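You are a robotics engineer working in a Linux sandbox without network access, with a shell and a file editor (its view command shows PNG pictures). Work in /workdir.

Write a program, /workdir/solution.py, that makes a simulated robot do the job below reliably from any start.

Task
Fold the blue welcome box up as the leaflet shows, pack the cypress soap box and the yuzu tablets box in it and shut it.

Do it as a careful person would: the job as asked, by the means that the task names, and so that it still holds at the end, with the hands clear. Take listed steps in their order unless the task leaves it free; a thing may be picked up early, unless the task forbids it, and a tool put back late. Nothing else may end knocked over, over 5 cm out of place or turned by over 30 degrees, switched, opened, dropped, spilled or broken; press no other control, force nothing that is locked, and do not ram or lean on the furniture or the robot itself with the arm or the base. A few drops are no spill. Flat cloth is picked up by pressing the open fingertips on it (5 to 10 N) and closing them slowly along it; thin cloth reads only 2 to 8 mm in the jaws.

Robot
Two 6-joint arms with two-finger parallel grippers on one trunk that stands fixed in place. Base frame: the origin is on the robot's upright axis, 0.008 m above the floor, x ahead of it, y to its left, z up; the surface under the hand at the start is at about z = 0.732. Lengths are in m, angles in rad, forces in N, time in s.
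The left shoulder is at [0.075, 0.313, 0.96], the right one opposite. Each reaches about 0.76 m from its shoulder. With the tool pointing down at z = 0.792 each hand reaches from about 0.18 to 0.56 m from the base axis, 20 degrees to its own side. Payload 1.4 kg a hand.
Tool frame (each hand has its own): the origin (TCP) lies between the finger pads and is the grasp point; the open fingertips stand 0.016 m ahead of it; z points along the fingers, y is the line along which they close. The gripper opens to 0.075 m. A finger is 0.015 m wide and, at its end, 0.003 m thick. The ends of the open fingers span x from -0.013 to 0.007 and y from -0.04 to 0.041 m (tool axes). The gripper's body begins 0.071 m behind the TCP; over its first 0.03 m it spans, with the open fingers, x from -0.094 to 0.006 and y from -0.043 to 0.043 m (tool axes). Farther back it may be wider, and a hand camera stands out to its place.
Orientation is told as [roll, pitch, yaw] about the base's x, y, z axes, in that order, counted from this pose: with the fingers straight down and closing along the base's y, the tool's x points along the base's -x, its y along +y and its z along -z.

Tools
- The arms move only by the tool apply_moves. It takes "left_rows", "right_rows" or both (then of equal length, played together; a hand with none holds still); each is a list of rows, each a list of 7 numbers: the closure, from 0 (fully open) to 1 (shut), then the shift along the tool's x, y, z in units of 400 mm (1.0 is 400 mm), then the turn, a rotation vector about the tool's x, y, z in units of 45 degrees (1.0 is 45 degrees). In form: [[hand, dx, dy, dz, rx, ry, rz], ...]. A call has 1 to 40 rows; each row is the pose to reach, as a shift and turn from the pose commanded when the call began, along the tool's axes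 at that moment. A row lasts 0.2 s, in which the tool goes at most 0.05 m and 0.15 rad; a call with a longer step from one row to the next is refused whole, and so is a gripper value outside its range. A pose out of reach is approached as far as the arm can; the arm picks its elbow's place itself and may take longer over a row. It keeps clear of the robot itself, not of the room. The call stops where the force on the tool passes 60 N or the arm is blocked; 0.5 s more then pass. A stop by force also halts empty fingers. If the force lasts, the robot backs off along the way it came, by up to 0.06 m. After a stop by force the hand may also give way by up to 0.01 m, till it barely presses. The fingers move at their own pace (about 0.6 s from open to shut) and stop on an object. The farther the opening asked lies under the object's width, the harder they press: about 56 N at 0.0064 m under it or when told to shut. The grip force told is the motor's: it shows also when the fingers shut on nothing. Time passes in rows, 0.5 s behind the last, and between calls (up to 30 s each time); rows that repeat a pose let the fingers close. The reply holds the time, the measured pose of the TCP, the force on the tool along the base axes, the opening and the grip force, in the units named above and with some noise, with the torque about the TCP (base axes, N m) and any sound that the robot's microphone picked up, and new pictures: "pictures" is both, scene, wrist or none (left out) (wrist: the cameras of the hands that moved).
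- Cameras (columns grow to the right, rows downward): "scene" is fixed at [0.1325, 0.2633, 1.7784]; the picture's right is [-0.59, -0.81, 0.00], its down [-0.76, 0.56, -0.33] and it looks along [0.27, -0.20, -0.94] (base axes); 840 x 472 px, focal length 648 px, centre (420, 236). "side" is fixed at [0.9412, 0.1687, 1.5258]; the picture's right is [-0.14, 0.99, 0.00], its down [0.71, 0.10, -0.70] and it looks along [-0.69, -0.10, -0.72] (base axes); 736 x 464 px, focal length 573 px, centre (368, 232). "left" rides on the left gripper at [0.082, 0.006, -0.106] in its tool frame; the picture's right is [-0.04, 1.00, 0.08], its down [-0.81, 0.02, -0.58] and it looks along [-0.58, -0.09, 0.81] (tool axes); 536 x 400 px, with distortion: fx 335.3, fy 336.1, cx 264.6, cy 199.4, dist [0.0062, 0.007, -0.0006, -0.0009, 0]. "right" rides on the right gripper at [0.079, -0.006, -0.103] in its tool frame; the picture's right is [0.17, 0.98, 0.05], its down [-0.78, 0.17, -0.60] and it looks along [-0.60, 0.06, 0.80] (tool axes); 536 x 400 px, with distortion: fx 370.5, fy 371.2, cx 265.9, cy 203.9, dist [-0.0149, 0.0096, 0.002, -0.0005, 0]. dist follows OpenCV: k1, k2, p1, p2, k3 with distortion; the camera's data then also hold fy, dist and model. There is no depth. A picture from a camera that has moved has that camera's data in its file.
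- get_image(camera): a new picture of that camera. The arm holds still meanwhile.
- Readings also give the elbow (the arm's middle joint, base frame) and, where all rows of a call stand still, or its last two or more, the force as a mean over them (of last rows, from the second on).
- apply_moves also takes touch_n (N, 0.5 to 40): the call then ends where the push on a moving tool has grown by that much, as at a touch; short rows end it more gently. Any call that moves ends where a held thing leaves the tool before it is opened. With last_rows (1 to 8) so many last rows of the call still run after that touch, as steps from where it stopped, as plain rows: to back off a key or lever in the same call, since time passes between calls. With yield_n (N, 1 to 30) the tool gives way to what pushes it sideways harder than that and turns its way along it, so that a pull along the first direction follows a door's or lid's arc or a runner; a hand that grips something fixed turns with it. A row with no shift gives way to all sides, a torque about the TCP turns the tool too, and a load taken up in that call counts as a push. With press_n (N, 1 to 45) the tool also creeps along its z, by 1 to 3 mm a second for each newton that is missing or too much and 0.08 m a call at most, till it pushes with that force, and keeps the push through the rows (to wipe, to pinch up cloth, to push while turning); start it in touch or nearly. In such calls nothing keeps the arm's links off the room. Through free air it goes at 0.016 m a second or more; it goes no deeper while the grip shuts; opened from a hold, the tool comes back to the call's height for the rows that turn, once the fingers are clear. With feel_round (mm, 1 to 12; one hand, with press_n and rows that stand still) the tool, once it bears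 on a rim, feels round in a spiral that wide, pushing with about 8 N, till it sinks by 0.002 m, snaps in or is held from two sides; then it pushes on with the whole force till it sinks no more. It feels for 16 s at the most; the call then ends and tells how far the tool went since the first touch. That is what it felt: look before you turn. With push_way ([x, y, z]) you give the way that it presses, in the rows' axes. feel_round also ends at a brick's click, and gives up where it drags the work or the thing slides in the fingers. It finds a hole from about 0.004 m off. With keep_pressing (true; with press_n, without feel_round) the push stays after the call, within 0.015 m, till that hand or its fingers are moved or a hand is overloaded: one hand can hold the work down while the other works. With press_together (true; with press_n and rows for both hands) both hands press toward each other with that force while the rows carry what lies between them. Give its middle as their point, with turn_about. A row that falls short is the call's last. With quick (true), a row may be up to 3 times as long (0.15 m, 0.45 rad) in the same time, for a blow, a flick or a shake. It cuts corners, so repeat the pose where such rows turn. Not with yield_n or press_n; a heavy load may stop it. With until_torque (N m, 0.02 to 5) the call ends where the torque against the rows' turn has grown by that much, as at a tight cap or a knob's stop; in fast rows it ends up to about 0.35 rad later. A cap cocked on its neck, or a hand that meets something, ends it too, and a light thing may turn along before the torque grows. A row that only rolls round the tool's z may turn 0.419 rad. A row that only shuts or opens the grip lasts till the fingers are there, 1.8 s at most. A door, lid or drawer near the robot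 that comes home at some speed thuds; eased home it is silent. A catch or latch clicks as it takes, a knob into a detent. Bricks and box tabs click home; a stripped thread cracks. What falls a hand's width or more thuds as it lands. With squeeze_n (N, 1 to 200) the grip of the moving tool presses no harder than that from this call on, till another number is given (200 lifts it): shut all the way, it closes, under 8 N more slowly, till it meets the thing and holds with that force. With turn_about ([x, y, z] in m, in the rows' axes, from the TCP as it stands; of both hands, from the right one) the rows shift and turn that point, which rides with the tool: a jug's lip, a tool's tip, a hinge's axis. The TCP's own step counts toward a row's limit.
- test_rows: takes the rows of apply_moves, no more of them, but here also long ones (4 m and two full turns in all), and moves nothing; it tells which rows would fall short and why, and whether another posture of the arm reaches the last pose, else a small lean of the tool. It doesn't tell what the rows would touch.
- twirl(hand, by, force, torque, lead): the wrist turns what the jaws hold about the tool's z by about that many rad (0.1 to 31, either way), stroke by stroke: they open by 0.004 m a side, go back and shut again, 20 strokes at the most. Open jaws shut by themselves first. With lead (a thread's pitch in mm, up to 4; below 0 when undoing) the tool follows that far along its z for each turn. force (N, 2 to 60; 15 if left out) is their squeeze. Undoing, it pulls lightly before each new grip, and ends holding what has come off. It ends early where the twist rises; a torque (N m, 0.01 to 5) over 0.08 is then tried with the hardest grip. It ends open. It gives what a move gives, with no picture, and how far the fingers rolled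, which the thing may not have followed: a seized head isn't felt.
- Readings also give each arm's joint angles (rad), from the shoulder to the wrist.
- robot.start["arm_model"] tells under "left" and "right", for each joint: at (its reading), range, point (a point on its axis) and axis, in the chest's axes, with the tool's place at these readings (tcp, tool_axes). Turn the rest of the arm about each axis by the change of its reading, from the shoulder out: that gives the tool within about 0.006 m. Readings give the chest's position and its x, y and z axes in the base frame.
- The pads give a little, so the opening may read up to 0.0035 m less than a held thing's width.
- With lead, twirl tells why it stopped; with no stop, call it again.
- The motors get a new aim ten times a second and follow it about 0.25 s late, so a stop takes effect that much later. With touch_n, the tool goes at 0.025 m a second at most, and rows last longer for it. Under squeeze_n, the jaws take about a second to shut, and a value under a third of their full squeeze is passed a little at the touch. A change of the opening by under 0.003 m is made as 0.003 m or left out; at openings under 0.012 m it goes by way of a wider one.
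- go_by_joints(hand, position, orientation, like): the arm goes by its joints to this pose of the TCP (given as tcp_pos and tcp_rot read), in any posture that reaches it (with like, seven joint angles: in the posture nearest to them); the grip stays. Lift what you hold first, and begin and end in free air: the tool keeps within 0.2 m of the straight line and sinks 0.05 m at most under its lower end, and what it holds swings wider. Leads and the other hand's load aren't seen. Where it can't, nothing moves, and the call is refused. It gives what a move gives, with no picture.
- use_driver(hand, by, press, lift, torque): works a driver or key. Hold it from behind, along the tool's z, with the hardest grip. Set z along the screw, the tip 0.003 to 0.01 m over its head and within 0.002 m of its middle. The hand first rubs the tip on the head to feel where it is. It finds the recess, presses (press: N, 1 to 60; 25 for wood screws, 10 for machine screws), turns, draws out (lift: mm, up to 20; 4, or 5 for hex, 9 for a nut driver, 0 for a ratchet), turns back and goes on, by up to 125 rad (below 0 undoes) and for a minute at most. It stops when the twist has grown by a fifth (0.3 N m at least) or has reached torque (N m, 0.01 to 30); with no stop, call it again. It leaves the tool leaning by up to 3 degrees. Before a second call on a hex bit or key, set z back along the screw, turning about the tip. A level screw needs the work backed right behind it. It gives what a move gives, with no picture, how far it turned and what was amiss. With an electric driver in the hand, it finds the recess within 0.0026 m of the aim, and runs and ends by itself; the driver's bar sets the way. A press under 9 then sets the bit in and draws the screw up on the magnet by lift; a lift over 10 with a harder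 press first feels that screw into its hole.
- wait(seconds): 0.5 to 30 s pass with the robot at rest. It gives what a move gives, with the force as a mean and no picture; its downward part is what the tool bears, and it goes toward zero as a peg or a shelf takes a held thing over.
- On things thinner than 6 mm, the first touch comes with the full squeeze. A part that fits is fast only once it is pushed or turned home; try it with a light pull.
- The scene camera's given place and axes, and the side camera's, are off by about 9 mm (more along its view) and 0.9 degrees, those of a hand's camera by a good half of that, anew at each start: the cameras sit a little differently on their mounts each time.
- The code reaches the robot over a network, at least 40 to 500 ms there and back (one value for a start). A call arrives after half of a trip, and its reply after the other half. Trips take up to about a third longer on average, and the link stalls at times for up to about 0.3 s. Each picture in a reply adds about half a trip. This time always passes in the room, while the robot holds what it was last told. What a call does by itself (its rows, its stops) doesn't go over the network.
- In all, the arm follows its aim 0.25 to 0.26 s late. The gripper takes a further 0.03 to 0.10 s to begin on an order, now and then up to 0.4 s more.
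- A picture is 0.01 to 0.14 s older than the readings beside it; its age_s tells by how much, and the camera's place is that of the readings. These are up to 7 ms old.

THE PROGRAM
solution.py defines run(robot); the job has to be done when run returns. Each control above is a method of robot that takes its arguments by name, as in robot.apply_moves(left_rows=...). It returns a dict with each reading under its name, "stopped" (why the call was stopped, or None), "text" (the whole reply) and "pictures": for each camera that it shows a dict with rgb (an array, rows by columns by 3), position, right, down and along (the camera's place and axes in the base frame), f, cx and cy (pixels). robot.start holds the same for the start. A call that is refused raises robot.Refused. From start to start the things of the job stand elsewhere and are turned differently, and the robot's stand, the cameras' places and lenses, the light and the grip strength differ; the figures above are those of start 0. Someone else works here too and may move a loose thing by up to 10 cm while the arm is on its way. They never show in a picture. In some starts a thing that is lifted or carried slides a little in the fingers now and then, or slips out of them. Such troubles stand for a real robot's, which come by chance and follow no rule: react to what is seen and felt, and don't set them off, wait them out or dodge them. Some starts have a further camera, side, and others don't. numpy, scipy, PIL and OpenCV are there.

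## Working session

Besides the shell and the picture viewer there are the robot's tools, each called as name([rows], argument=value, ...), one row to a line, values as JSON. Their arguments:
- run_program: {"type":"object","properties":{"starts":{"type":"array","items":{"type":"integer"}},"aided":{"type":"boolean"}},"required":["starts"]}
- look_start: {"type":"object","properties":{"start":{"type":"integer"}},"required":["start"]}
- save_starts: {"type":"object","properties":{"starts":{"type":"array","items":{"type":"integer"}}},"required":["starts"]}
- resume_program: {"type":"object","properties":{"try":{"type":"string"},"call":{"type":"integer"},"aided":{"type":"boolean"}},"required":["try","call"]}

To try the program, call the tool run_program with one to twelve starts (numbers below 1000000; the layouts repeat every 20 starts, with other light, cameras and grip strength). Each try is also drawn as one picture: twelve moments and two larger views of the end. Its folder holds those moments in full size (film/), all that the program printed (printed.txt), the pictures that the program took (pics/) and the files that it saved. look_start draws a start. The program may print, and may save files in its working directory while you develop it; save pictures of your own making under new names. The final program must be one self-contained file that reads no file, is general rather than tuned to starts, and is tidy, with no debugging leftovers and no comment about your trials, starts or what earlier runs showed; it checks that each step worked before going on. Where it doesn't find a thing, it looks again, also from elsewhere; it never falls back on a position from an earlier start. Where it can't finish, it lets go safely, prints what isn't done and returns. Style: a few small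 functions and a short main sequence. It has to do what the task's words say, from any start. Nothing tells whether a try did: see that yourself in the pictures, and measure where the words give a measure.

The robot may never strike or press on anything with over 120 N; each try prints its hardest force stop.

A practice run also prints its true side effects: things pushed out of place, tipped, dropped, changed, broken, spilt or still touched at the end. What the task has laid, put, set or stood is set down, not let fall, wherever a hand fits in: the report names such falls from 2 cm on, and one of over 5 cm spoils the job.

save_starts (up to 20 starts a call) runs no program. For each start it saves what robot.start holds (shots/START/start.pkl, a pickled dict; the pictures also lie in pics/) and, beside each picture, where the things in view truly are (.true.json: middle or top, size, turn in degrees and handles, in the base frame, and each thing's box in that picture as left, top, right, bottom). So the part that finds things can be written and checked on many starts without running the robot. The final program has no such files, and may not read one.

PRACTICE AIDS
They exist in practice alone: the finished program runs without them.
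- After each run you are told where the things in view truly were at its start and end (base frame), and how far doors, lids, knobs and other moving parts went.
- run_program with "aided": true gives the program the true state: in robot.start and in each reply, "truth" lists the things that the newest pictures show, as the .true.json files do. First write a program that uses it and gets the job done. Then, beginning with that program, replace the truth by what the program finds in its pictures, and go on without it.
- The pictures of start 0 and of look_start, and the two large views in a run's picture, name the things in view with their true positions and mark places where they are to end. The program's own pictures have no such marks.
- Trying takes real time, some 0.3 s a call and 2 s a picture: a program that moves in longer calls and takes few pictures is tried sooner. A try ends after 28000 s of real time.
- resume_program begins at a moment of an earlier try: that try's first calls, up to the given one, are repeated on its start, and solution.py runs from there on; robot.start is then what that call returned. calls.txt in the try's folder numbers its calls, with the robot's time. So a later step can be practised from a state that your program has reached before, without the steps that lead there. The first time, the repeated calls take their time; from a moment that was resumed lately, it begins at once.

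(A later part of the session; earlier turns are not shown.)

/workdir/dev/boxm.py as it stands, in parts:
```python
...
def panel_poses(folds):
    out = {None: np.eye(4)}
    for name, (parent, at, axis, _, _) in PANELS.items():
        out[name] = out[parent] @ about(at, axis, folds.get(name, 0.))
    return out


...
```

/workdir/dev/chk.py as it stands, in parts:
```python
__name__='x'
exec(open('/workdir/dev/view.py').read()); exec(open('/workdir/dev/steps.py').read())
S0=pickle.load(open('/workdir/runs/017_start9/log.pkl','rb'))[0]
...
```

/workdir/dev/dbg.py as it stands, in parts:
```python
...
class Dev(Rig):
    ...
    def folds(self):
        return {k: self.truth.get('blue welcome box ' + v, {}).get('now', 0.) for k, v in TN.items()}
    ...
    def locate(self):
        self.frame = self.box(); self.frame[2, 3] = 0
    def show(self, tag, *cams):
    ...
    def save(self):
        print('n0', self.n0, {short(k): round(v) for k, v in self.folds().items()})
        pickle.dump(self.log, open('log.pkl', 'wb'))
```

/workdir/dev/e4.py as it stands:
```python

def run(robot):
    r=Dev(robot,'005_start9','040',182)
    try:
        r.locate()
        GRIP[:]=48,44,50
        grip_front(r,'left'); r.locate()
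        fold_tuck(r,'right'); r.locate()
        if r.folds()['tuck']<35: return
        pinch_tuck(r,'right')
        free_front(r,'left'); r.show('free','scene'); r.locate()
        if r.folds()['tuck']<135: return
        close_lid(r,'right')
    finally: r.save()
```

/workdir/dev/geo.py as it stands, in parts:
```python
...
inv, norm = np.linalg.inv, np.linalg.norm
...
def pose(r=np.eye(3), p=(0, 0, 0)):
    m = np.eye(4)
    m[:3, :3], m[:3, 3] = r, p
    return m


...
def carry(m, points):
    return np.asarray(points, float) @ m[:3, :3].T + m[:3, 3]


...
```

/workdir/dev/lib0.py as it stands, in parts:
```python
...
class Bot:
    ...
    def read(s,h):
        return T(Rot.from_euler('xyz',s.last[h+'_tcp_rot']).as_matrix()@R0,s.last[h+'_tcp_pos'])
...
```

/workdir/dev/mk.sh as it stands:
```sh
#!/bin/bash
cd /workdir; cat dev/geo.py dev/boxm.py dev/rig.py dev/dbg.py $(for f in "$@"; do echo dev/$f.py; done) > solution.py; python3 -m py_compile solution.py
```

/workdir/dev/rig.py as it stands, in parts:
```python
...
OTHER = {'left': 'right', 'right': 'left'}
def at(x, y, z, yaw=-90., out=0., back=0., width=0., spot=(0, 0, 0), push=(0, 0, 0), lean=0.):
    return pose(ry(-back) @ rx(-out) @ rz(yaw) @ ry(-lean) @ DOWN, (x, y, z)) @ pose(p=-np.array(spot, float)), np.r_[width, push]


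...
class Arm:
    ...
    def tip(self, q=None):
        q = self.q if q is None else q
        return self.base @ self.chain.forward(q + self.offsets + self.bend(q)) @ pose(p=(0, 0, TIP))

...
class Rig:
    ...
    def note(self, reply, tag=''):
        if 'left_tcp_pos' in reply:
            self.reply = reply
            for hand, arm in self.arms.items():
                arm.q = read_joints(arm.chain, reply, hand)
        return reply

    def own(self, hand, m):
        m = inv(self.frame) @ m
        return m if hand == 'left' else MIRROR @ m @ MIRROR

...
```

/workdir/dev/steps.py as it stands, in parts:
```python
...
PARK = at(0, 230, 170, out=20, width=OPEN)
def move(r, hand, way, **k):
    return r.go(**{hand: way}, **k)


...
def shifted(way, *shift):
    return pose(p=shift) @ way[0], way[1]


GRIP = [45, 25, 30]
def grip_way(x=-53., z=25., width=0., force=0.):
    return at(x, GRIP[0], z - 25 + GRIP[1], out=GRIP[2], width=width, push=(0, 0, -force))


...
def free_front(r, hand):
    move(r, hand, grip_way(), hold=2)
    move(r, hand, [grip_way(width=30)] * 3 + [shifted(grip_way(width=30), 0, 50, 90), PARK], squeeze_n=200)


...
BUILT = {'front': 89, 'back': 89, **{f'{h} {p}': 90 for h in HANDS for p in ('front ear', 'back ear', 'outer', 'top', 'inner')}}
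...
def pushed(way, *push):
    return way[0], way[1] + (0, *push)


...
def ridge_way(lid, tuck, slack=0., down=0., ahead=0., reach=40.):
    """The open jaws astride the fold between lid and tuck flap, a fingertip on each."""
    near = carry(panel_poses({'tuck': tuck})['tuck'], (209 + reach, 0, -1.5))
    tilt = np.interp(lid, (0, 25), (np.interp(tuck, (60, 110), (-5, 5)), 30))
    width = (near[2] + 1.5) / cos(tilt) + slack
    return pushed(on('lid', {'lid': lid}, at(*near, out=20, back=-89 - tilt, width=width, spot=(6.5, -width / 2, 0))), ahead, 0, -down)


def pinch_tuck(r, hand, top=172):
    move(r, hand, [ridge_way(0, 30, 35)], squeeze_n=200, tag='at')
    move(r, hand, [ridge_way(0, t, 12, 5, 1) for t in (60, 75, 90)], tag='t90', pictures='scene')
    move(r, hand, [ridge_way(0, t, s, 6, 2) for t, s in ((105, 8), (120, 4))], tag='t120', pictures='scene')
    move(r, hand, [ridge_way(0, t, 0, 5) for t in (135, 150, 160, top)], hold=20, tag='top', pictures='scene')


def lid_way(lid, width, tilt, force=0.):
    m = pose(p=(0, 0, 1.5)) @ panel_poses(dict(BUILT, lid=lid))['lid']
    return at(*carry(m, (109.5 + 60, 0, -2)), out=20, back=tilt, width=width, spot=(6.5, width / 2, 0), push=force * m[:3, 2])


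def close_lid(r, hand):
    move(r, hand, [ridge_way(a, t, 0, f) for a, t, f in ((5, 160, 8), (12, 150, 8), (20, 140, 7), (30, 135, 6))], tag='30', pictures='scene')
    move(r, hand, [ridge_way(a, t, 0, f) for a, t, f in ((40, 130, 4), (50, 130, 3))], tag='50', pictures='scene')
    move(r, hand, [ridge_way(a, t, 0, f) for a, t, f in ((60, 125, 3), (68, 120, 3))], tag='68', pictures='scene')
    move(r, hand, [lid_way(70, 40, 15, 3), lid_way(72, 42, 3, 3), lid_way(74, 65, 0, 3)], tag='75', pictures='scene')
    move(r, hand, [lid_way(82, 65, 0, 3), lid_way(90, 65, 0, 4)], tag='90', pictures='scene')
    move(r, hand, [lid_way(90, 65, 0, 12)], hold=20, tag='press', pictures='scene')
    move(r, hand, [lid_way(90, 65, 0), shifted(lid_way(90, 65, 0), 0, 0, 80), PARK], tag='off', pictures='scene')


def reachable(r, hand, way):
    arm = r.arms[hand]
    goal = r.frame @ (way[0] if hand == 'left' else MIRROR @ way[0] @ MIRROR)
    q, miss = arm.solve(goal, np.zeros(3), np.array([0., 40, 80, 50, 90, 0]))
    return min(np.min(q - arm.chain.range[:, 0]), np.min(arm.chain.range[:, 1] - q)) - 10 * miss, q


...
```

resume_program(try="040_start9", call=182, aided=true)

```text
start 9: the program ran to its end; ended at 491 s after 25 calls; force stops 0; side effects: yuzu tablets box was let fall 2 cm into its place; picture: runs/041_start9/film.png
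truly, at the start (base frame, m): blue welcome box middle [0.345, 0.054, 0.749], turned -93.0 degrees; cypress soap box middle [0.515, -0.247, 0.757], turned 140.0 degrees; blue welcome box inside top [0.349, 0.054, 0.751], turned -93.0 degrees; yuzu tablets box middle [0.573, 0.34, 0.756], turned 129.0 degrees; blue welcome box left inner wall middle [0.356, 0.24, 0.749], turned to -0.0 degrees (shut 90.0, open 0.0); blue welcome box right inner wall middle [0.334, -0.132, 0.749], turned to -0.0 degrees (shut 90.0, open 0.0); blue welcome box left wall top middle [0.354, 0.208, 0.749], turned to -0.0 degrees (shut 90.0, open 0.0); blue welcome box right wall top middle [0.336, -0.101, 0.749], turned to -0.0 degrees (shut 90.0, open 0.0); blue welcome box left front ear middle [0.273, 0.171, 0.749], turned to -0.0 degrees (shut 90.0, open 0.0); blue welcome box left outer wall middle [0.352, 0.176, 0.749], turned to -0.0 degrees (shut 90.0, open 0.0); blue welcome box right outer wall middle [0.338, -0.068, 0.749], turned to -0.0 degrees (shut 90.0, open 0.0); blue welcome box right front ear middle [0.26, -0.054, 0.749], turned to -0.0 degrees (shut 90.0, open 0.0); blue welcome box right back ear middle [0.418, -0.063, 0.749], turned to 0.0 degrees (shut 90.0, open 0.0); blue welcome box left back ear middle [0.431, 0.161, 0.749], turned to 0.0 degrees (shut 90.0, open 0.0)
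truly, at the end (base frame, m): blue welcome box middle [0.343, 0.014, 0.749], turned -97.0 degrees; cypress soap box middle [0.428, -0.233, 0.757], turned 140.0 degrees; blue welcome box inside top [0.347, 0.013, 0.751], turned -97.0 degrees; yuzu tablets box middle [0.344, 0.014, 0.759], turned 83.0 degrees; blue welcome box left lid wing middle [0.379, 0.092, 0.855], turned to 89.2 degrees (shut 90.0, open 0.0); blue welcome box right lid wing middle [0.359, -0.071, 0.855], turned to 89.7 degrees (shut 90.0, open 0.0); blue welcome box left wall top middle [0.354, 0.103, 0.807], turned to 90.9 degrees (shut 90.0, open 0.0); blue welcome box right wall top middle [0.332, -0.076, 0.807], turned to 91.7 degrees (shut 90.0, open 0.0); blue welcome box left outer wall middle [0.354, 0.107, 0.778], turned to 89.5 degrees (shut 90.0, open 0.0); blue welcome box left inner wall middle [0.354, 0.1, 0.779], turned to 88.4 degrees (shut 90.0, open 0.0); blue welcome box right outer wall middle [0.332, -0.079, 0.778], turned to 89.5 degrees (shut 90.0, open 0.0); blue welcome box right inner wall middle [0.332, -0.072, 0.779], turned to 87.6 degrees (shut 90.0, open 0.0); blue welcome box left front ear middle [0.325, 0.107, 0.777], turned to 89.4 degrees (shut 90.0, open 0.0); blue welcome box tuck flap middle [0.361, 0.012, 0.898], turned to 103.8 degrees (shut 90.0, open 0.0); blue welcome box lid middle [0.39, 0.008, 0.857], turned to 4.8 degrees (shut 90.0, open 0.0); blue welcome box back wall middle [0.394, 0.008, 0.778], turned to 90.1 degrees (shut 90.0, open 0.0)
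truly, parts that move: blue welcome box left inner wall turns from 90 (shut) to 0 (open) degrees: -0 at the start, -0 to 88.4 on the way, 88.4 at the end; blue welcome box right inner wall turns from 90 (shut) to 0 (open) degrees: -0 at the start, -0 to 87.6 on the way, 87.6 at the end; blue welcome box left wall top turns from 90 (shut) to 0 (open) degrees: -0 at the start, -0 to 90.9 on the way, 90.9 at the end; blue welcome box right wall top turns from 90 (shut) to 0 (open) degrees: -0 at the start, -0 to 91.8 on the way, 91.7 at the end; blue welcome box left front ear turns from 90 (shut) to 0 (open) degrees: -0 at the start, -0 to 89.5 on the way, 89.4 at the end; blue welcome box left outer wall turns from 90 (shut) to 0 (open) degrees: -0 at the start, -0 to 89.5 on the way, 89.5 at the end; blue welcome box right outer wall turns from 90 (shut) to 0 (open) degrees: -0 at the start, -0 to 89.5 on the way, 89.5 at the end; blue welcome box right front ear turns from 90 (shut) to 0 (open) degrees: -0 at the start, -0 to -0 on the way, -0 at the end
#3 grip: front=90 back=90 lfe=89 lbe=89 lo=90 lt=91 li=88 lw=89 rfe=89 rbe=89 ro=90 rt=92 ri=88 rw=90 | box 4,0,0,0,0| l -48,50,42 e5,2,-2 w3
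#4 at:  || r 57,30,183 e2,0,2
#6 grip: lid=-2 || r 56,31,181 e2,1,0 w2
#7 top: back=87 lid=-7 tuck=91 | box 3,2,0,0,0| r 54,30,162 e0,0,2 w2
#8 back: back=89 lid=-0 tuck=58 | box 3,2,0,0,0| r 37,31,172 e2,1,1 w2
#9 off: tuck=51 | box 3,2,0,0,0| r 30,28,224 e-2,-2,-1
#10 at:  || r 65,-5,198 e1,1,-1
#11 t90: lid=8 tuck=89 || r 38,-1,156 e-3,5,-7
#12 t120: tuck=122 || r 36,0,138 e-3,6,-3
  ! 13 top stopped in row 6 (right hand): the held thing left the tool; the commanded pose is now the measured one
  ! 14 top stopped in row 8 (right hand): the held thing left the tool; the commanded pose is now the measured one
#15 top: lid=-0 tuck=172 || r 49,-4,120 e-2,2,-2
#18 free:  || l -2,226,171 e-2,-4,1
#19 30: back=91 lid=2 tuck=143 | box -23,0,0,-2,0| r 8,2,90 e-1,8,-20
#20 50: lid=4 | box -56,-1,0,0,0| r -10,5,83 e-3,11,-10
#21 68: lid=20 tuck=140 | box -56,3,0,0,0| r -13,-3,81 e7,3,8
#22 75: lid=1 tuck=111 | box -55,6,2,1,2| r -32,-8,85 e5,-1,4
#23 90: lid=6 | box -54,6,8,1,8| r -19,-11,83 e21,-5,18
#24 press: lid=10 | box -53,7,11,1,12| r -16,-12,81 e24,-6,16
#25 off: lid=5 tuck=104 | box -54,5,0,1,0| r 1,227,168 e1,-3,-2
n0 182 {'front': 90, 'back': 90, 'lid': 5, 'tuck': 104, 'lfe': 89, 'lbe': 89, 'lo': 90, 'lt': 91, 'li': 88, 'lw': 89, 'rfe': 89, 'rbe': 89, 'ro': 90, 'rt': 92, 'ri': 88, 'rw': 90}
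```

```bash
cd /workdir
python3 - <<'E'
s=open('dev/steps.py').read()
s=s.replace("def pinch_tuck(r, hand, top=172)","def pinch_tuck(r, hand, top=157)").replace("ridge_way(0, t, 0, 5) for t in (135, 150, 160, top)","ridge_way(0, t, 0, 3) for t in (135, 150, top)")
s=s.replace("(209 + reach, 0, -1.5)","(209 + reach, 25, -1.5)").replace("(109.5 + 60, 0, -2)","(109.5 + 60, 25, -2)")
s=s.replace("""((5, 160, 8), (12, 150, 8), (20, 140, 7), (30, 135, 6))], tag='30', pictures='scene')
""","""((5, 150, 2), (12, 145, 2), (20, 140, 3), (28, 135, 3))], tag='30', pictures='scene')
    free_front(r, OTHER[hand]); r.show('free', 'scene')
""").replace("[ridge_way(a, t, 0, f) for a, t, f in ((5,","[ridge_way(a, t, 0, f, -2 + a / 20) for a, t, f in ((5,")
s=s.replace("[grip_way(width=30)] * 3 + [shifted(grip_way(width=30), 0, 50, 90), PARK]","[grip_way(-58, width=20)] * 3 + [shifted(grip_way(-58, width=20), 0, 20, 25), shifted(grip_way(-58, width=20), -30, 140, 70), PARK]")
open('dev/steps.py','w').write(s)
open('dev/e4.py','w').write('''
def run(robot):
    r=Dev(robot,'005_start9','041',191)
    try:
        GRIP[:]=48,44,50
        r.locate()
        pinch_tuck(r,'right')
        if r.folds()['tuck']<135: return
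        close_lid(r,'right')
    finally: r.save()
''')
E
dev/mk.sh steps e4
```

```text
(no output)
```

resume_program(try="041_start9", call=191, aided=true)

```text
start 9: the program ran to its end; ended at 488 s after 15 calls; force stops 0; side effects: yuzu tablets box was let fall 2 cm into its place; picture: runs/042_start9/film.png
truly, at the start (base frame, m): blue welcome box middle [0.345, 0.054, 0.749], turned -93.0 degrees; cypress soap box middle [0.515, -0.247, 0.757], turned 140.0 degrees; blue welcome box inside top [0.349, 0.054, 0.751], turned -93.0 degrees; yuzu tablets box middle [0.573, 0.34, 0.756], turned 129.0 degrees; blue welcome box left inner wall middle [0.356, 0.24, 0.749], turned to -0.0 degrees (shut 90.0, open 0.0); blue welcome box right inner wall middle [0.334, -0.132, 0.749], turned to -0.0 degrees (shut 90.0, open 0.0); blue welcome box left wall top middle [0.354, 0.208, 0.749], turned to -0.0 degrees (shut 90.0, open 0.0); blue welcome box right wall top middle [0.336, -0.101, 0.749], turned to -0.0 degrees (shut 90.0, open 0.0); blue welcome box left front ear middle [0.273, 0.171, 0.749], turned to -0.0 degrees (shut 90.0, open 0.0); blue welcome box left outer wall middle [0.352, 0.176, 0.749], turned to -0.0 degrees (shut 90.0, open 0.0); blue welcome box right outer wall middle [0.338, -0.068, 0.749], turned to -0.0 degrees (shut 90.0, open 0.0); blue welcome box right front ear middle [0.26, -0.054, 0.749], turned to -0.0 degrees (shut 90.0, open 0.0); blue welcome box right back ear middle [0.418, -0.063, 0.749], turned to 0.0 degrees (shut 90.0, open 0.0); blue welcome box left back ear middle [0.431, 0.161, 0.749], turned to 0.0 degrees (shut 90.0, open 0.0)
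truly, at the end (base frame, m): blue welcome box middle [0.348, 0.008, 0.749], turned -96.0 degrees; cypress soap box middle [0.428, -0.233, 0.757], turned 140.0 degrees; blue welcome box inside top [0.352, 0.008, 0.751], turned -96.0 degrees; yuzu tablets box middle [0.373, 0.005, 0.759], turned 84.0 degrees; blue welcome box left lid wing middle [0.378, 0.088, 0.852], turned to 89.3 degrees (shut 90.0, open 0.0); blue welcome box right lid wing middle [0.36, -0.076, 0.852], turned to 89.8 degrees (shut 90.0, open 0.0); blue welcome box right wall top middle [0.338, -0.082, 0.807], turned to 91.7 degrees (shut 90.0, open 0.0); blue welcome box left wall top middle [0.358, 0.098, 0.807], turned to 90.9 degrees (shut 90.0, open 0.0); blue welcome box right outer wall middle [0.338, -0.085, 0.778], turned to 89.5 degrees (shut 90.0, open 0.0); blue welcome box left outer wall middle [0.358, 0.101, 0.778], turned to 89.5 degrees (shut 90.0, open 0.0); blue welcome box right inner wall middle [0.339, -0.078, 0.779], turned to 87.6 degrees (shut 90.0, open 0.0); blue welcome box left inner wall middle [0.357, 0.094, 0.779], turned to 88.4 degrees (shut 90.0, open 0.0); blue welcome box right front ear middle [0.309, -0.078, 0.777], turned to 89.4 degrees (shut 90.0, open 0.0); blue welcome box left front ear middle [0.329, 0.101, 0.777], turned to 89.4 degrees (shut 90.0, open 0.0); blue welcome box tuck flap middle [0.355, 0.007, 0.901], turned to 87.8 degrees (shut 90.0, open 0.0); blue welcome box lid middle [0.39, 0.004, 0.856], turned to 10.9 degrees (shut 90.0, open 0.0)
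truly, parts that move: blue welcome box left inner wall turns from 90 (shut) to 0 (open) degrees: -0 at the start, -0 to 88.4 on the way, 88.4 at the end; blue welcome box right inner wall turns from 90 (shut) to 0 (open) degrees: -0 at the start, -0 to 87.6 on the way, 87.6 at the end; blue welcome box left wall top turns from 90 (shut) to 0 (open) degrees: -0 at the start, -0 to 90.9 on the way, 90.9 at the end; blue welcome box right wall top turns from 90 (shut) to 0 (open) degrees: -0 at the start, -0 to 91.7 on the way, 91.7 at the end; blue welcome box left front ear turns from 90 (shut) to 0 (open) degrees: -0 at the start, -0 to 89.4 on the way, 89.4 at the end; blue welcome box left outer wall turns from 90 (shut) to 0 (open) degrees: -0 at the start, -0 to 89.5 on the way, 89.5 at the end; blue welcome box right outer wall turns from 90 (shut) to 0 (open) degrees: -0 at the start, -0 to 89.5 on the way, 89.5 at the end; blue welcome box right front ear turns from 90 (shut) to 0 (open) degrees: -0 at the start, -0 to 89.4 on the way, 89.4 at the end
#1 at: front=90 back=89 tuck=51 lfe=89 lbe=89 lo=90 lt=91 li=88 lw=89 rfe=89 rbe=89 ro=90 rt=92 ri=88 rw=90 || r 64,20,199 e1,1,-1
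#2 t90: lid=8 tuck=87 || r 37,24,157 e-4,5,-6
#3 t120: tuck=122 || r 36,25,139 e-3,6,-3
  ! 4 top stopped in row 4 (right hand): the held thing left the tool; the commanded pose is now the measured one
#5 top: lid=3 tuck=150 || r 41,22,133 e-5,3,9
#6 30: back=91 lid=12 tuck=140 || r 20,20,113 e9,1,1
#9 free: lid=6 | box -7,1,0,-1,0| l -1,228,170 e-1,-2,0
#10 50: lid=10 tuck=150 | box -34,4,3,-1,3| r -3,18,89 e4,-1,-5 w30
#11 68: lid=28 tuck=128 | box -45,3,0,0,0| r -16,19,76 e4,0,2
#12 75: lid=2 tuck=95 | box -44,5,0,2,0| r -25,15,85 e12,-4,4
#13 90: lid=17 | box -43,5,10,2,11| r -16,12,82 e24,-7,17
#14 press: lid=28 | box -41,5,18,2,20| r -10,12,77 e30,-7,12
#15 off: lid=11 tuck=88 | box -48,-1,0,2,0| r 1,232,166 e1,2,-4
n0 191 {'front': 90, 'back': 90, 'lid': 11, 'tuck': 88, 'lfe': 89, 'lbe': 89, 'lo': 90, 'lt': 91, 'li': 88, 'lw': 89, 'rfe': 89, 'rbe': 89, 'ro': 90, 'rt': 92, 'ri': 88, 'rw': 90}
```

```bash
cd /workdir && python3 - <<'E'
s=open('dev/steps.py').read()
i=s.index("def close_lid"); j=s.index("def reachable")
s=s[:i]+'''def follow(r, hand, ways, drag=0., **k):
    for last, way in zip(ways, ways[1:]):
        along = (way[0] - last[0])[:3, 3]; along /= norm(along)
        move(r, hand, pushed(way, *drag * along), **k)
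        drag = np.clip(drag + .2 * (way[0] - r.own(hand, r.arms[hand].tip()))[:3, 3] @ along, 0, 9)
        print('   drag', round(drag, 1))
    return drag


def close_lid(r, hand):
    way = lambda a: ridge_way(a, np.interp(a, (0, 30, 68), (150, 130, 120)), reach=32)
    drag = follow(r, hand, [way(a) for a in (0, 8, 15, 22, 28)], 2.5, tag='a', pictures='scene')
    free_front(r, OTHER[hand]); r.show('free', 'scene')
    follow(r, hand, [way(a) for a in (28, 38, 48, 58, 68)], drag, tag='b', pictures='scene')
    move(r, hand, [lid_way(70, 40, 15, 3), lid_way(72, 42, 3, 3), lid_way(74, 65, 0, 3)], tag='75', pictures='scene')
    move(r, hand, [lid_way(82, 65, 0, 3), lid_way(90, 65, 0, 4)], tag='90', pictures='scene')
    move(r, hand, [lid_way(90, 65, 0, 12)], hold=20, tag='press', pictures='scene')
    move(r, hand, [lid_way(90, 65, 0), shifted(lid_way(90, 65, 0), 0, 0, 80), PARK], tag='off', pictures='scene')


'''+s[j:]
s=s.replace("(109.5 + 60, 25, -2)","(109.5 + 68, 25, -2)")
open('dev/steps.py','w').write(s)
open('dev/e4.py','w').write('''
def run(robot):
    r=Dev(robot,'005_start9','042',196)
    try:
        GRIP[:]=48,44,50
        r.locate()
        close_lid(r,'right')
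    finally: r.save()
''')
E
dev/mk.sh steps e4
```

```text
(no output)
```

resume_program(try="042_start9", call=196, aided=true)

```text
start 9: the program ran to its end; ended at 492 s after 15 calls; force stops 0; side effects: yuzu tablets box was let fall 2 cm into its place; picture: runs/043_start9/film.png
truly, at the start (base frame, m): blue welcome box middle [0.345, 0.054, 0.749], turned -93.0 degrees; cypress soap box middle [0.515, -0.247, 0.757], turned 140.0 degrees; blue welcome box inside top [0.349, 0.054, 0.751], turned -93.0 degrees; yuzu tablets box middle [0.573, 0.34, 0.756], turned 129.0 degrees; blue welcome box left inner wall middle [0.356, 0.24, 0.749], turned to -0.0 degrees (shut 90.0, open 0.0); blue welcome box right inner wall middle [0.334, -0.132, 0.749], turned to -0.0 degrees (shut 90.0, open 0.0); blue welcome box left wall top middle [0.354, 0.208, 0.749], turned to -0.0 degrees (shut 90.0, open 0.0); blue welcome box right wall top middle [0.336, -0.101, 0.749], turned to -0.0 degrees (shut 90.0, open 0.0); blue welcome box left front ear middle [0.273, 0.171, 0.749], turned to -0.0 degrees (shut 90.0, open 0.0); blue welcome box left outer wall middle [0.352, 0.176, 0.749], turned to -0.0 degrees (shut 90.0, open 0.0); blue welcome box right outer wall middle [0.338, -0.068, 0.749], turned to -0.0 degrees (shut 90.0, open 0.0); blue welcome box right front ear middle [0.26, -0.054, 0.749], turned to -0.0 degrees (shut 90.0, open 0.0); blue welcome box right back ear middle [0.418, -0.063, 0.749], turned to 0.0 degrees (shut 90.0, open 0.0); blue welcome box left back ear middle [0.431, 0.161, 0.749], turned to 0.0 degrees (shut 90.0, open 0.0)
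truly, at the end (base frame, m): cypress soap box middle [0.428, -0.233, 0.757], turned 140.0 degrees; blue welcome box left wall top middle [0.407, 0.096, 0.807], turned to 90.9 degrees (shut 90.0, open 0.0); blue welcome box right wall top middle [0.376, -0.082, 0.807], turned to 91.7 degrees (shut 90.0, open 0.0); blue welcome box left lid wing middle [0.402, 0.089, 0.807], turned to 89.4 degrees (shut 90.0, open 0.0); blue welcome box right lid wing middle [0.374, -0.073, 0.807], turned to 89.8 degrees (shut 90.0, open 0.0); blue welcome box left outer wall middle [0.407, 0.099, 0.778], turned to 89.5 degrees (shut 90.0, open 0.0); blue welcome box right outer wall middle [0.376, -0.085, 0.778], turned to 89.5 degrees (shut 90.0, open 0.0); blue welcome box left inner wall middle [0.406, 0.092, 0.779], turned to 88.4 degrees (shut 90.0, open 0.0); blue welcome box right inner wall middle [0.377, -0.078, 0.779], turned to 87.6 degrees (shut 90.0, open 0.0); blue welcome box lid middle [0.396, 0.006, 0.826], turned to 66.8 degrees (shut 90.0, open 0.0); blue welcome box tuck flap middle [0.347, 0.015, 0.82], turned to 103.9 degrees (shut 90.0, open 0.0); blue welcome box front wall middle [0.34, 0.016, 0.778], turned to 89.2 degrees (shut 90.0, open 0.0); blue welcome box back wall middle [0.442, -0.002, 0.778], turned to 90.9 degrees (shut 90.0, open 0.0); welcome box leaflet middle [0.76, 0.015, 0.88], turned -98.0 degrees
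truly, parts that move: blue welcome box left inner wall turns from 90 (shut) to 0 (open) degrees: -0 at the start, -0 to 88.4 on the way, 88.4 at the end; blue welcome box right inner wall turns from 90 (shut) to 0 (open) degrees: -0 at the start, -0 to 87.6 on the way, 87.6 at the end; blue welcome box left wall top turns from 90 (shut) to 0 (open) degrees: -0 at the start, -0 to 90.9 on the way, 90.9 at the end; blue welcome box right wall top turns from 90 (shut) to 0 (open) degrees: -0 at the start, -0 to 91.7 on the way, 91.7 at the end; blue welcome box left front ear turns from 90 (shut) to 0 (open) degrees: -0 at the start, -0 to 89.4 on the way, 89.4 at the end; blue welcome box left outer wall turns from 90 (shut) to 0 (open) degrees: -0 at the start, -0 to 89.5 on the way, 89.5 at the end; blue welcome box right outer wall turns from 90 (shut) to 0 (open) degrees: -0 at the start, -0 to 89.5 on the way, 89.5 at the end; blue welcome box right front ear turns from 90 (shut) to 0 (open) degrees: -0 at the start, -0 to -0 on the way, -0 at the end
#1 a: front=89 back=91 lid=6 tuck=146 lfe=89 lbe=90 lo=90 lt=91 li=88 lw=89 rfe=89 rbe=89 ro=90 rt=92 ri=88 rw=90 || r 32,21,131 e-3,2,-1
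   drag 2.0
#2 a: tuck=140 || r 29,21,131 e3,2,2
   drag 2.7
#3 a: lid=10 tuck=135 || r 23,21,129 e6,2,4
   drag 4.2
#4 a: lid=17 tuck=133 || r 14,20,125 e4,1,5
   drag 5.4
#7 free: tuck=135 | box -11,7,0,0,0| l 0,229,170 e0,-1,0
#8 b: lid=28 tuck=133 | box -12,6,0,0,0| r -9,15,114 e-7,-4,1
   drag 4.4
#9 b: lid=41 | box -11,7,0,0,0| r -18,16,102 e-6,-3,-1
   drag 3.4
#10 b: lid=53 | box -7,8,0,0,0| r -21,15,90 e-2,-4,-2
   drag 2.9
#11 b: lid=62 | box -6,8,0,-1,0| r -24,14,79 e0,-5,0
   drag 2.9
#12 75: lid=68 tuck=105 | box -3,8,0,-1,0| r -42,14,83 e3,-5,-1
#13 90: lid=87 tuck=93 | box -3,8,0,-1,0| r -44,16,64 e4,-3,-1
#14 press: lid=91 tuck=90 | box -4,6,0,-1,0| r -46,17,58 e2,-2,-7
#15 off: lid=67 tuck=104 | box -5,4,0,-2,0| r 2,229,165 e2,-1,-5
n0 196 {'front': 89, 'back': 91, 'lid': 67, 'tuck': 104, 'lfe': 89, 'lbe': 89, 'lo': 90, 'lt': 91, 'li': 88, 'lw': 89, 'rfe': 89, 'rbe': 89, 'ro': 90, 'rt': 92, 'ri': 88, 'rw': 90}
```

```bash
cd /workdir
ls runs/043_start9/film runs/043_start9/pics | head -60; python3 - <<'E'
import cv2,numpy as np
a=cv2.imread('shots/0/pics/000_scene.png')[0:235,200:505]
a=cv2.resize(a,None,fx=4,fy=4,interpolation=cv2.INTER_LANCZOS4)
cv2.imwrite('v/m.png',a)
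E
```

```text
runs/043_start9/film:
00_452s.png
01_466s.png
02_469s.png
03_470s.png
04_471s.png
05_477s.png
06_478s.png
07_480s.png
08_482s.png
09_483s.png
10_492s.png
11_492s.png

runs/043_start9/pics:
254_scene.json
254_scene.png
255_scene.json
255_scene.png
256_scene.json
256_scene.png
257_scene.json
257_scene.png
258_scene.json
258_scene.png
261_scene.json
261_scene.png
262_scene.json
262_scene.png
263_scene.json
263_scene.png
264_scene.json
264_scene.png
265_scene.json
265_scene.png
266_scene.json
266_scene.png
267_scene.json
267_scene.png
268_scene.json
268_scene.png
269_scene.json
269_scene.png
```

View /workdir/v/m.png

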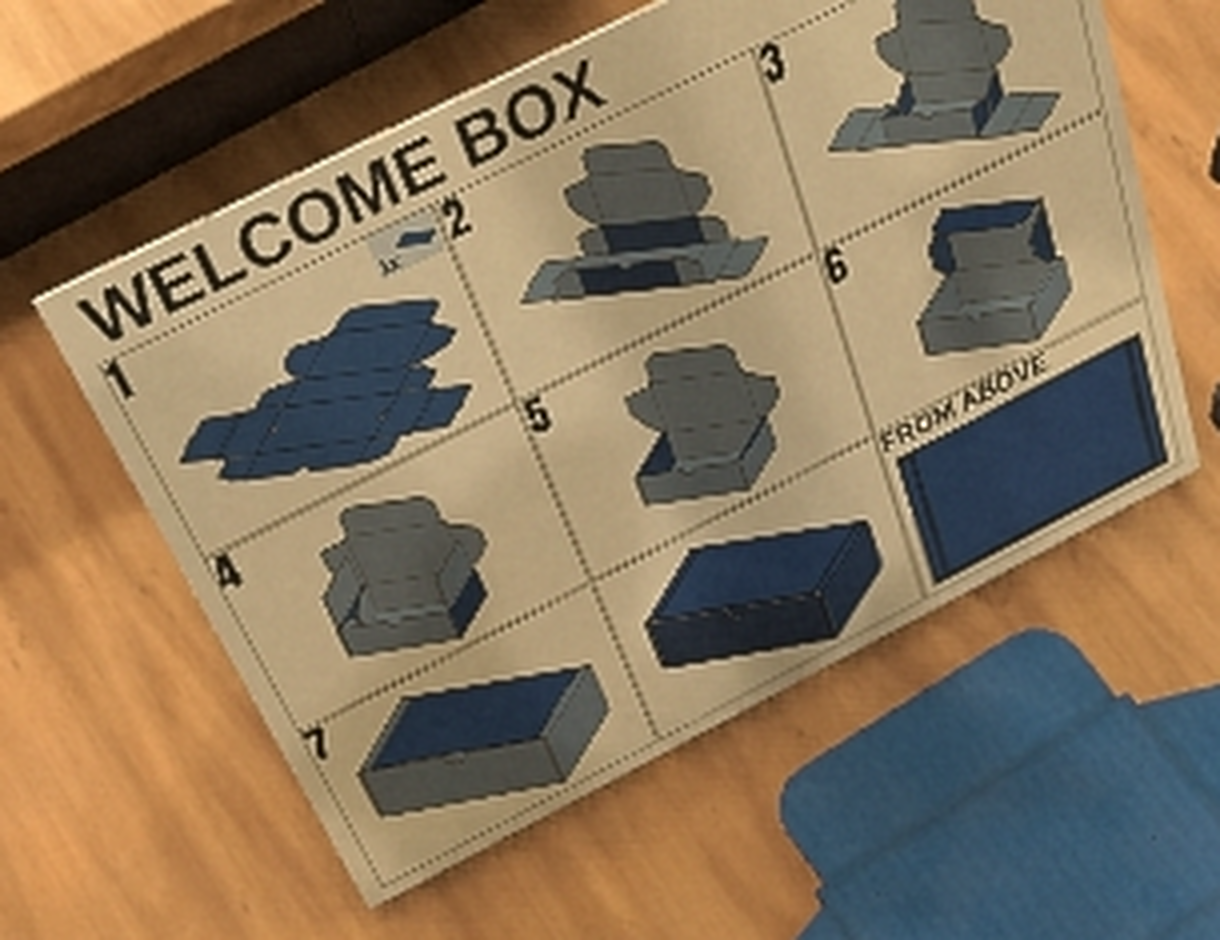

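View /workdir/runs/043_start9/film.png

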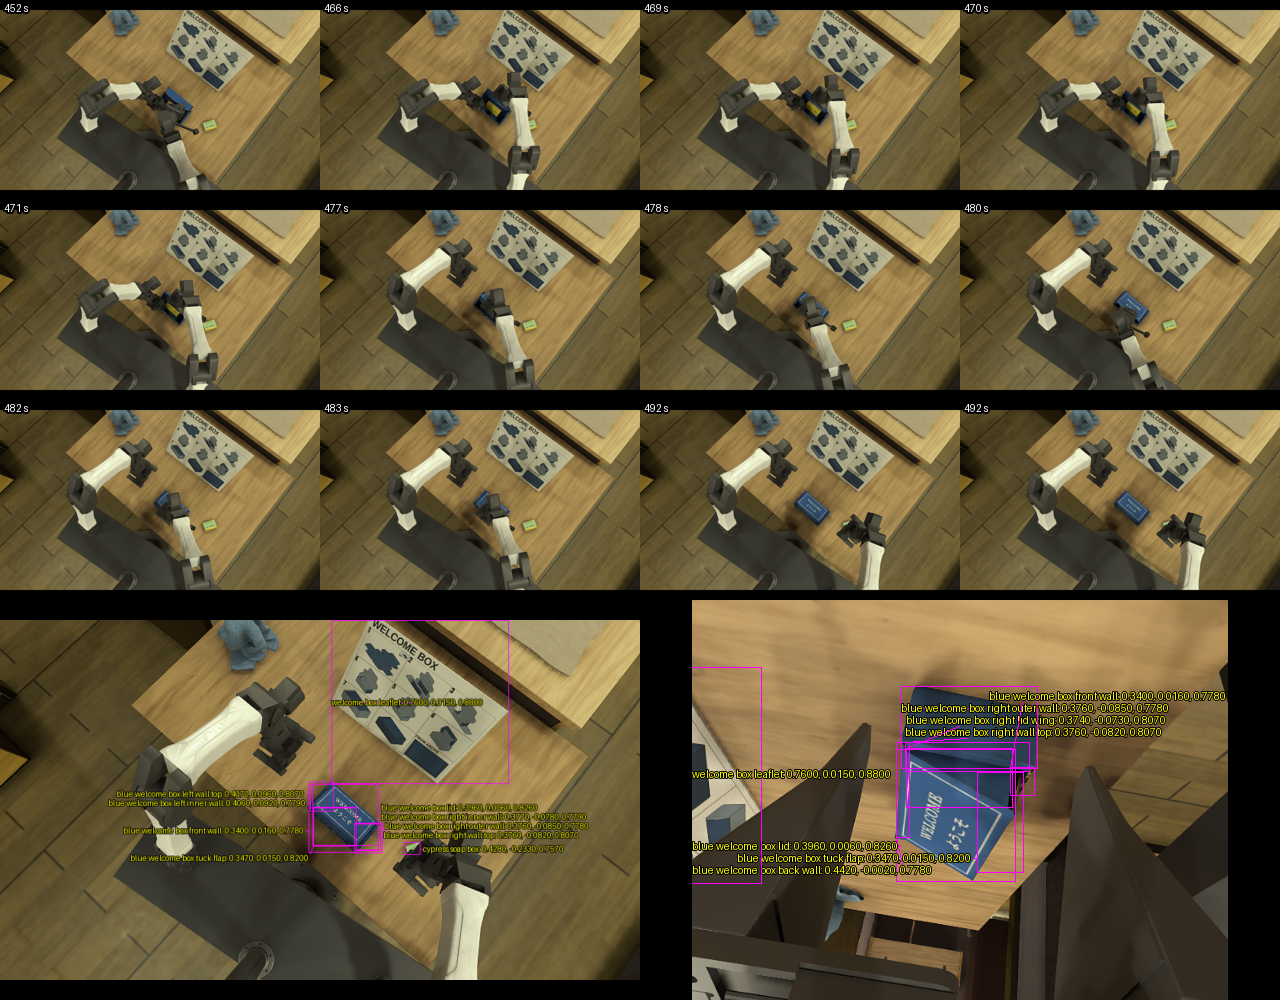

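```bash
cd /workdir && cat > dev/e4.py <<'E'

def run(robot):
    r=Dev(robot,'005_start9','043',211)
    try:
        r.locate(); h='right'
        def p(a,f=0,rr=88):
            m = pose(p=(0, 0, 1.5)) @ panel_poses(dict(BUILT, lid=a))['lid']
            return at(*carry(m,(109.5+rr,0,-1.5)),out=10,push=(0,0,-f))
        move(r,h,[shifted(p(60),0,60,50),p(60)],squeeze_n=200)
        for f,t in ((6,1),(25,1),(45,2),(10,30)):
            move(r,h,[p(75,2),p(90,3),p(90,f)],step=8,hold=3,tag=f'press{f}',pictures='scene')
            r.note(robot.wait(seconds=t))
            move(r,h,[p(90,2),p(90),p(75),p(55)],step=4,hold=5,tag='off',pictures='scene')
    finally: r.save()
E
dev/mk.sh steps e4
```

```text
(no output)
```

resume_program(try="043_start9", call=211, aided=true)

```text
start 9: the program ran to its end; ended at 566 s after 13 calls; force stops 0; side effects: yuzu tablets box was let fall 2 cm into its place; picture: runs/044_start9/film.png
truly, at the start (base frame, m): blue welcome box middle [0.345, 0.054, 0.749], turned -93.0 degrees; cypress soap box middle [0.515, -0.247, 0.757], turned 140.0 degrees; blue welcome box inside top [0.349, 0.054, 0.751], turned -93.0 degrees; yuzu tablets box middle [0.573, 0.34, 0.756], turned 129.0 degrees; blue welcome box left inner wall middle [0.356, 0.24, 0.749], turned to -0.0 degrees (shut 90.0, open 0.0); blue welcome box right inner wall middle [0.334, -0.132, 0.749], turned to -0.0 degrees (shut 90.0, open 0.0); blue welcome box left wall top middle [0.354, 0.208, 0.749], turned to -0.0 degrees (shut 90.0, open 0.0); blue welcome box right wall top middle [0.336, -0.101, 0.749], turned to -0.0 degrees (shut 90.0, open 0.0); blue welcome box left front ear middle [0.273, 0.171, 0.749], turned to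 -0.0 degrees (shut 90.0, open 0.0); blue welcome box left outer wall middle [0.352, 0.176, 0.749], turned to -0.0 degrees (shut 90.0, open 0.0); blue welcome box right outer wall middle [0.338, -0.068, 0.749], turned to -0.0 degrees (shut 90.0, open 0.0); blue welcome box right front ear middle [0.26, -0.054, 0.749], turned to -0.0 degrees (shut 90.0, open 0.0); blue welcome box right back ear middle [0.418, -0.063, 0.749], turned to 0.0 degrees (shut 90.0, open 0.0); blue welcome box left back ear middle [0.431, 0.161, 0.749], turned to 0.0 degrees (shut 90.0, open 0.0)
truly, at the end (base frame, m): blue welcome box middle [0.386, 0.01, 0.749], turned -100.0 degrees; cypress soap box middle [0.428, -0.233, 0.757], turned 140.0 degrees; blue welcome box inside top [0.39, 0.009, 0.751], turned -100.0 degrees; yuzu tablets box middle [0.391, 0.007, 0.759], turned 80.0 degrees; blue welcome box lid middle [0.388, 0.01, 0.82], turned to 73.5 degrees (shut 90.0, open 0.0); blue welcome box tuck flap middle [0.34, 0.019, 0.808], turned to 101.8 degrees (shut 90.0, open 0.0); blue welcome box front wall middle [0.335, 0.019, 0.778], turned to 89.3 degrees (shut 90.0, open 0.0); blue welcome box right lid wing middle [0.368, -0.07, 0.8], turned to 89.8 degrees (shut 90.0, open 0.0); blue welcome box right wall top middle [0.37, -0.079, 0.807], turned to 91.7 degrees (shut 90.0, open 0.0); blue welcome box left lid wing middle [0.398, 0.091, 0.8], turned to 89.3 degrees (shut 90.0, open 0.0); blue welcome box back wall middle [0.436, 0.001, 0.778], turned to 91.1 degrees (shut 90.0, open 0.0); blue welcome box left wall top middle [0.403, 0.099, 0.807], turned to 90.9 degrees (shut 90.0, open 0.0); blue welcome box right outer wall middle [0.369, -0.082, 0.778], turned to 89.5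 degrees (shut 90.0, open 0.0); blue welcome box left inner wall middle [0.402, 0.095, 0.779], turned to 88.4 degrees (shut 90.0, open 0.0); blue welcome box left outer wall middle [0.403, 0.102, 0.778], turned to 89.5 degrees (shut 90.0, open 0.0); welcome box leaflet middle [0.76, 0.015, 0.88], turned -98.0 degrees
truly, parts that move: blue welcome box left inner wall turns from 90 (shut) to 0 (open) degrees: -0 at the start, -0 to 88.4 on the way, 88.4 at the end; blue welcome box right inner wall turns from 90 (shut) to 0 (open) degrees: -0 at the start, -0 to 87.6 on the way, 87.6 at the end; blue welcome box left wall top turns from 90 (shut) to 0 (open) degrees: -0 at the start, -0 to 90.9 on the way, 90.9 at the end; blue welcome box right wall top turns from 90 (shut) to 0 (open) degrees: -0 at the start, -0 to 91.7 on the way, 91.7 at the end; blue welcome box left front ear turns from 90 (shut) to 0 (open) degrees: -0 at the start, -0 to 89.4 on the way, 89.4 at the end; blue welcome box left outer wall turns from 90 (shut) to 0 (open) degrees: -0 at the start, -0 to 89.5 on the way, 89.5 at the end; blue welcome box right outer wall turns from 90 (shut) to 0 (open) degrees: -0 at the start, -0 to 89.5 on the way, 89.5 at the end; blue welcome box right front ear turns from 90 (shut) to 0 (open) degrees: -0 at the start, -0 to -0 on the way, -0 at the end
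#2 press6: front=89 back=91 lid=92 tuck=89 lfe=89 lbe=89 lo=90 lt=91 li=88 lw=89 rfe=89 rbe=89 ro=90 rt=92 ri=88 rw=90 || r -32,1,58 e3,1,-5
#4 off: lid=73 tuck=102 | box -2,0,0,0,0| r -17,1,108 e1,1,-5
#5 press25: lid=92 tuck=89 | box -2,0,0,0,0| r -35,5,53 e1,5,-9
#7 off: lid=75 tuck=101 | box -3,0,0,0,0| r -16,0,108 e1,0,-4
#8 press45: lid=92 tuck=89 | box -4,0,0,0,0| r -39,6,46 e-3,6,-16
#10 off: lid=72 tuck=102 | box -4,1,0,0,0| r -17,1,108 e1,1,-4
#11 press10: lid=92 tuck=89 | box -5,1,0,0,0| r -33,3,57 e2,3,-5
#13 off: lid=74 tuck=102 | box -6,2,0,0,0| r -17,0,109 e0,0,-4
n0 211 {'front': 89, 'back': 91, 'lid': 74, 'tuck': 102, 'lfe': 89, 'lbe': 89, 'lo': 90, 'lt': 91, 'li': 88, 'lw': 89, 'rfe': 89, 'rbe': 89, 'ro': 90, 'rt': 92, 'ri': 88, 'rw': 90}
```

```bash
cd /workdir
python3 - <<'E'
s=open('dev/steps.py').read()
i=s.index("def close_lid"); j=s.index("def reachable")
s=s[:i]+'''def close_lid(r, hand, t0=105, t1=113):
    way = lambda a: ridge_way(a, np.interp(a, (28, 48), (t0, t1)), down=np.interp(a, (0, 28, 60), (5, 4, 2.5)), reach=36)
    move(r, hand, [ridge_way(0, 30, 35)], squeeze_n=200, tag='at')
    move(r, hand, [ridge_way(0, t, 12, 5, 1, 36) for t in (60, 75, 90)] + [way(4)], tag='t90', pictures='scene')
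    drag = follow(r, hand, [way(a) for a in (4, 12, 20, 28)], 0.5, tag='a', pictures='scene')
    free_front(r, OTHER[hand]); r.show('free', OTHER[hand])
    follow(r, hand, [way(a) for a in (28, 38, 48, 56, 63, 68)], drag / 2, tag='b', pictures='both')
    move(r, hand, [lid_way(71, 46, 18, 3), lid_way(74, 65, 5, 3)], tag='75', pictures='scene')
    move(r, hand, [lid_way(82, 65, 0, 4), lid_way(90, 65, 0, 5)], tag='90', pictures='scene')
    move(r, hand, [lid_way(90, 65, 0, 12)], hold=30, tag='press', pictures='scene')
    move(r, hand, [lid_way(90, 65, 0), shifted(lid_way(90, 65, 0), 0, 0, 15)], step=4, tag='up', pictures='scene')
    move(r, hand, [shifted(lid_way(90, 65, 0), 0, 0, 80), PARK], tag='off', pictures='scene')
    for _ in range(3):
        r.show('w', 'scene'); print(r.folds()['lid'], r.folds()['tuck']); r.note(r.robot.wait(seconds=15))


'''+s[j:]
s=s.replace("(109.5 + 68, 25, -2)","(109.5 + 66, 25, -2)")
open('dev/steps.py','w').write(s)
open('dev/e4.py','w').write('''
def run(robot):
    r=Dev(robot,'005_start9','041',191)
    try:
        GRIP[:]=48,44,50
        r.locate()
        close_lid(r,'right')
    finally: r.save()
''')
E
dev/mk.sh steps e4
```

```text
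(no output)
```

resume_program(try="041_start9", call=191, aided=true)

```text
start 9: the program ran to its end; ended at 535 s after 25 calls; force stops 0; side effects: yuzu tablets box was let fall 2 cm into its place; picture: runs/045_start9/film.png
truly, at the start (base frame, m): blue welcome box middle [0.345, 0.054, 0.749], turned -93.0 degrees; cypress soap box middle [0.515, -0.247, 0.757], turned 140.0 degrees; blue welcome box inside top [0.349, 0.054, 0.751], turned -93.0 degrees; yuzu tablets box middle [0.573, 0.34, 0.756], turned 129.0 degrees; blue welcome box left inner wall middle [0.356, 0.24, 0.749], turned to -0.0 degrees (shut 90.0, open 0.0); blue welcome box right inner wall middle [0.334, -0.132, 0.749], turned to -0.0 degrees (shut 90.0, open 0.0); blue welcome box left wall top middle [0.354, 0.208, 0.749], turned to -0.0 degrees (shut 90.0, open 0.0); blue welcome box right wall top middle [0.336, -0.101, 0.749], turned to -0.0 degrees (shut 90.0, open 0.0); blue welcome box left front ear middle [0.273, 0.171, 0.749], turned to -0.0 degrees (shut 90.0, open 0.0); blue welcome box left outer wall middle [0.352, 0.176, 0.749], turned to -0.0 degrees (shut 90.0, open 0.0); blue welcome box right outer wall middle [0.338, -0.068, 0.749], turned to -0.0 degrees (shut 90.0, open 0.0); blue welcome box right front ear middle [0.26, -0.054, 0.749], turned to -0.0 degrees (shut 90.0, open 0.0); blue welcome box right back ear middle [0.418, -0.063, 0.749], turned to 0.0 degrees (shut 90.0, open 0.0); blue welcome box left back ear middle [0.431, 0.161, 0.749], turned to 0.0 degrees (shut 90.0, open 0.0)
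truly, at the end (base frame, m): blue welcome box middle [0.4, 0.003, 0.749], turned -100.0 degrees; cypress soap box middle [0.428, -0.233, 0.757], turned 140.0 degrees; blue welcome box right wall top middle [0.383, -0.086, 0.807], turned to 91.7 degrees (shut 90.0, open 0.0); blue welcome box left wall top middle [0.416, 0.092, 0.807], turned to 90.9 degrees (shut 90.0, open 0.0); blue welcome box right outer wall middle [0.383, -0.089, 0.778], turned to 89.5 degrees (shut 90.0, open 0.0); blue welcome box left outer wall middle [0.417, 0.095, 0.778], turned to 89.5 degrees (shut 90.0, open 0.0); blue welcome box right lid wing middle [0.386, -0.078, 0.784], turned to 89.8 degrees (shut 90.0, open 0.0); blue welcome box right inner wall middle [0.384, -0.082, 0.779], turned to 87.6 degrees (shut 90.0, open 0.0); blue welcome box left lid wing middle [0.416, 0.084, 0.784], turned to 89.3 degrees (shut 90.0, open 0.0); blue welcome box left inner wall middle [0.415, 0.088, 0.779], turned to 88.4 degrees (shut 90.0, open 0.0); blue welcome box lid middle [0.4, 0.003, 0.805], turned to 91.5 degrees (shut 90.0, open 0.0); blue welcome box front wall middle [0.349, 0.013, 0.778], turned to 89.3 degrees (shut 90.0, open 0.0); blue welcome box tuck flap middle [0.352, 0.012, 0.777], turned to 88.0 degrees (shut 90.0, open 0.0); blue welcome box back wall middle [0.45, -0.006, 0.778], turned to 91.2 degrees (shut 90.0, open 0.0); welcome box leaflet middle [0.76, 0.015, 0.88], turned -98.0 degrees
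truly, parts that move: blue welcome box left inner wall turns from 90 (shut) to 0 (open) degrees: -0 at the start, -0 to 88.4 on the way, 88.4 at the end; blue welcome box right inner wall turns from 90 (shut) to 0 (open) degrees: -0 at the start, -0 to 87.6 on the way, 87.6 at the end; blue welcome box left wall top turns from 90 (shut) to 0 (open) degrees: -0 at the start, -0 to 90.9 on the way, 90.9 at the end; blue welcome box right wall top turns from 90 (shut) to 0 (open) degrees: -0 at the start, -0 to 91.7 on the way, 91.7 at the end; blue welcome box left front ear turns from 90 (shut) to 0 (open) degrees: -0 at the start, -0 to 89.4 on the way, 89.4 at the end; blue welcome box left outer wall turns from 90 (shut) to 0 (open) degrees: -0 at the start, -0 to 89.5 on the way, 89.5 at the end; blue welcome box right outer wall turns from 90 (shut) to 0 (open) degrees: -0 at the start, -0 to 89.5 on the way, 89.5 at the end; blue welcome box right front ear turns from 90 (shut) to 0 (open) degrees: -0 at the start, -0 to 89.4 on the way, 89.4 at the end
#1 at: front=90 back=89 tuck=51 lfe=89 lbe=89 lo=90 lt=91 li=88 lw=89 rfe=89 rbe=89 ro=90 rt=92 ri=88 rw=90 || r 65,20,199 e1,1,-1
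#2 t90: lid=11 tuck=97 || r 24,24,148 e-7,5,-2
#3 a: back=91 lid=20 tuck=103 || r 9,23,136 e-10,4,-7
   drag 0.0
#4 a: lid=23 || r 3,23,131 e-7,4,-4
   drag 0.0
#5 a: lid=26 tuck=106 || r -1,22,126 e-2,3,-1
   drag 0.0
#8 free: tuck=108 | box 2,1,0,-1,0| l 1,232,170 e1,2,0
#9 b: lid=35 | box 3,1,0,-1,0| r -10,21,116 e-1,2,1
   drag 0.0
#10 b: lid=48 tuck=105 | box 8,5,0,-1,0| r -15,19,103 e0,0,0
   drag 0.1
#11 b: lid=57 tuck=103 | box 9,5,0,-1,0| r -21,18,90 e0,-1,-2
   drag 0.0
#12 b: tuck=105 | box 11,6,0,-1,0| r -21,17,87 e3,-2,4
   drag 1.0
  ! 13 b stopped in row 1 (right hand): the held thing left the tool; the commanded pose is now the measured one
#14 b: lid=67 | box 11,7,0,-2,0| r -26,15,77 e0,-4,1
   drag 1.1
#15 75: lid=76 tuck=100 | box 6,3,0,-2,0| r -47,19,75 e-4,0,-5
#16 90: lid=92 tuck=88 | box 4,2,0,-2,0| r -50,21,60 e-4,3,-5
#17 press:  | box 4,2,0,-2,0| r -50,22,58 e-5,3,-7
#18 up:  | box 4,2,0,-2,0| r -50,22,72 e-4,4,-8
#19 off:  | box 4,2,0,-2,0| r -2,231,166 e-2,1,-4
#20 w:  | box 4,2,0,-2,0| r -2,231,166 e-2,1,-4
91.5 88.0
#22 w:  | box 4,2,0,-2,0| r -3,231,166 e-3,1,-4
91.5 88.0
#24 w:  | box 4,2,0,-2,0| r -3,231,166 e-3,1,-4
91.5 88.0
n0 191 {'front': 89, 'back': 91, 'lid': 92, 'tuck': 88, 'lfe': 89, 'lbe': 90, 'lo': 90, 'lt': 91, 'li': 88, 'lw': 89, 'rfe': 89, 'rbe': 89, 'ro': 90, 'rt': 92, 'ri': 88, 'rw': 90}
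```

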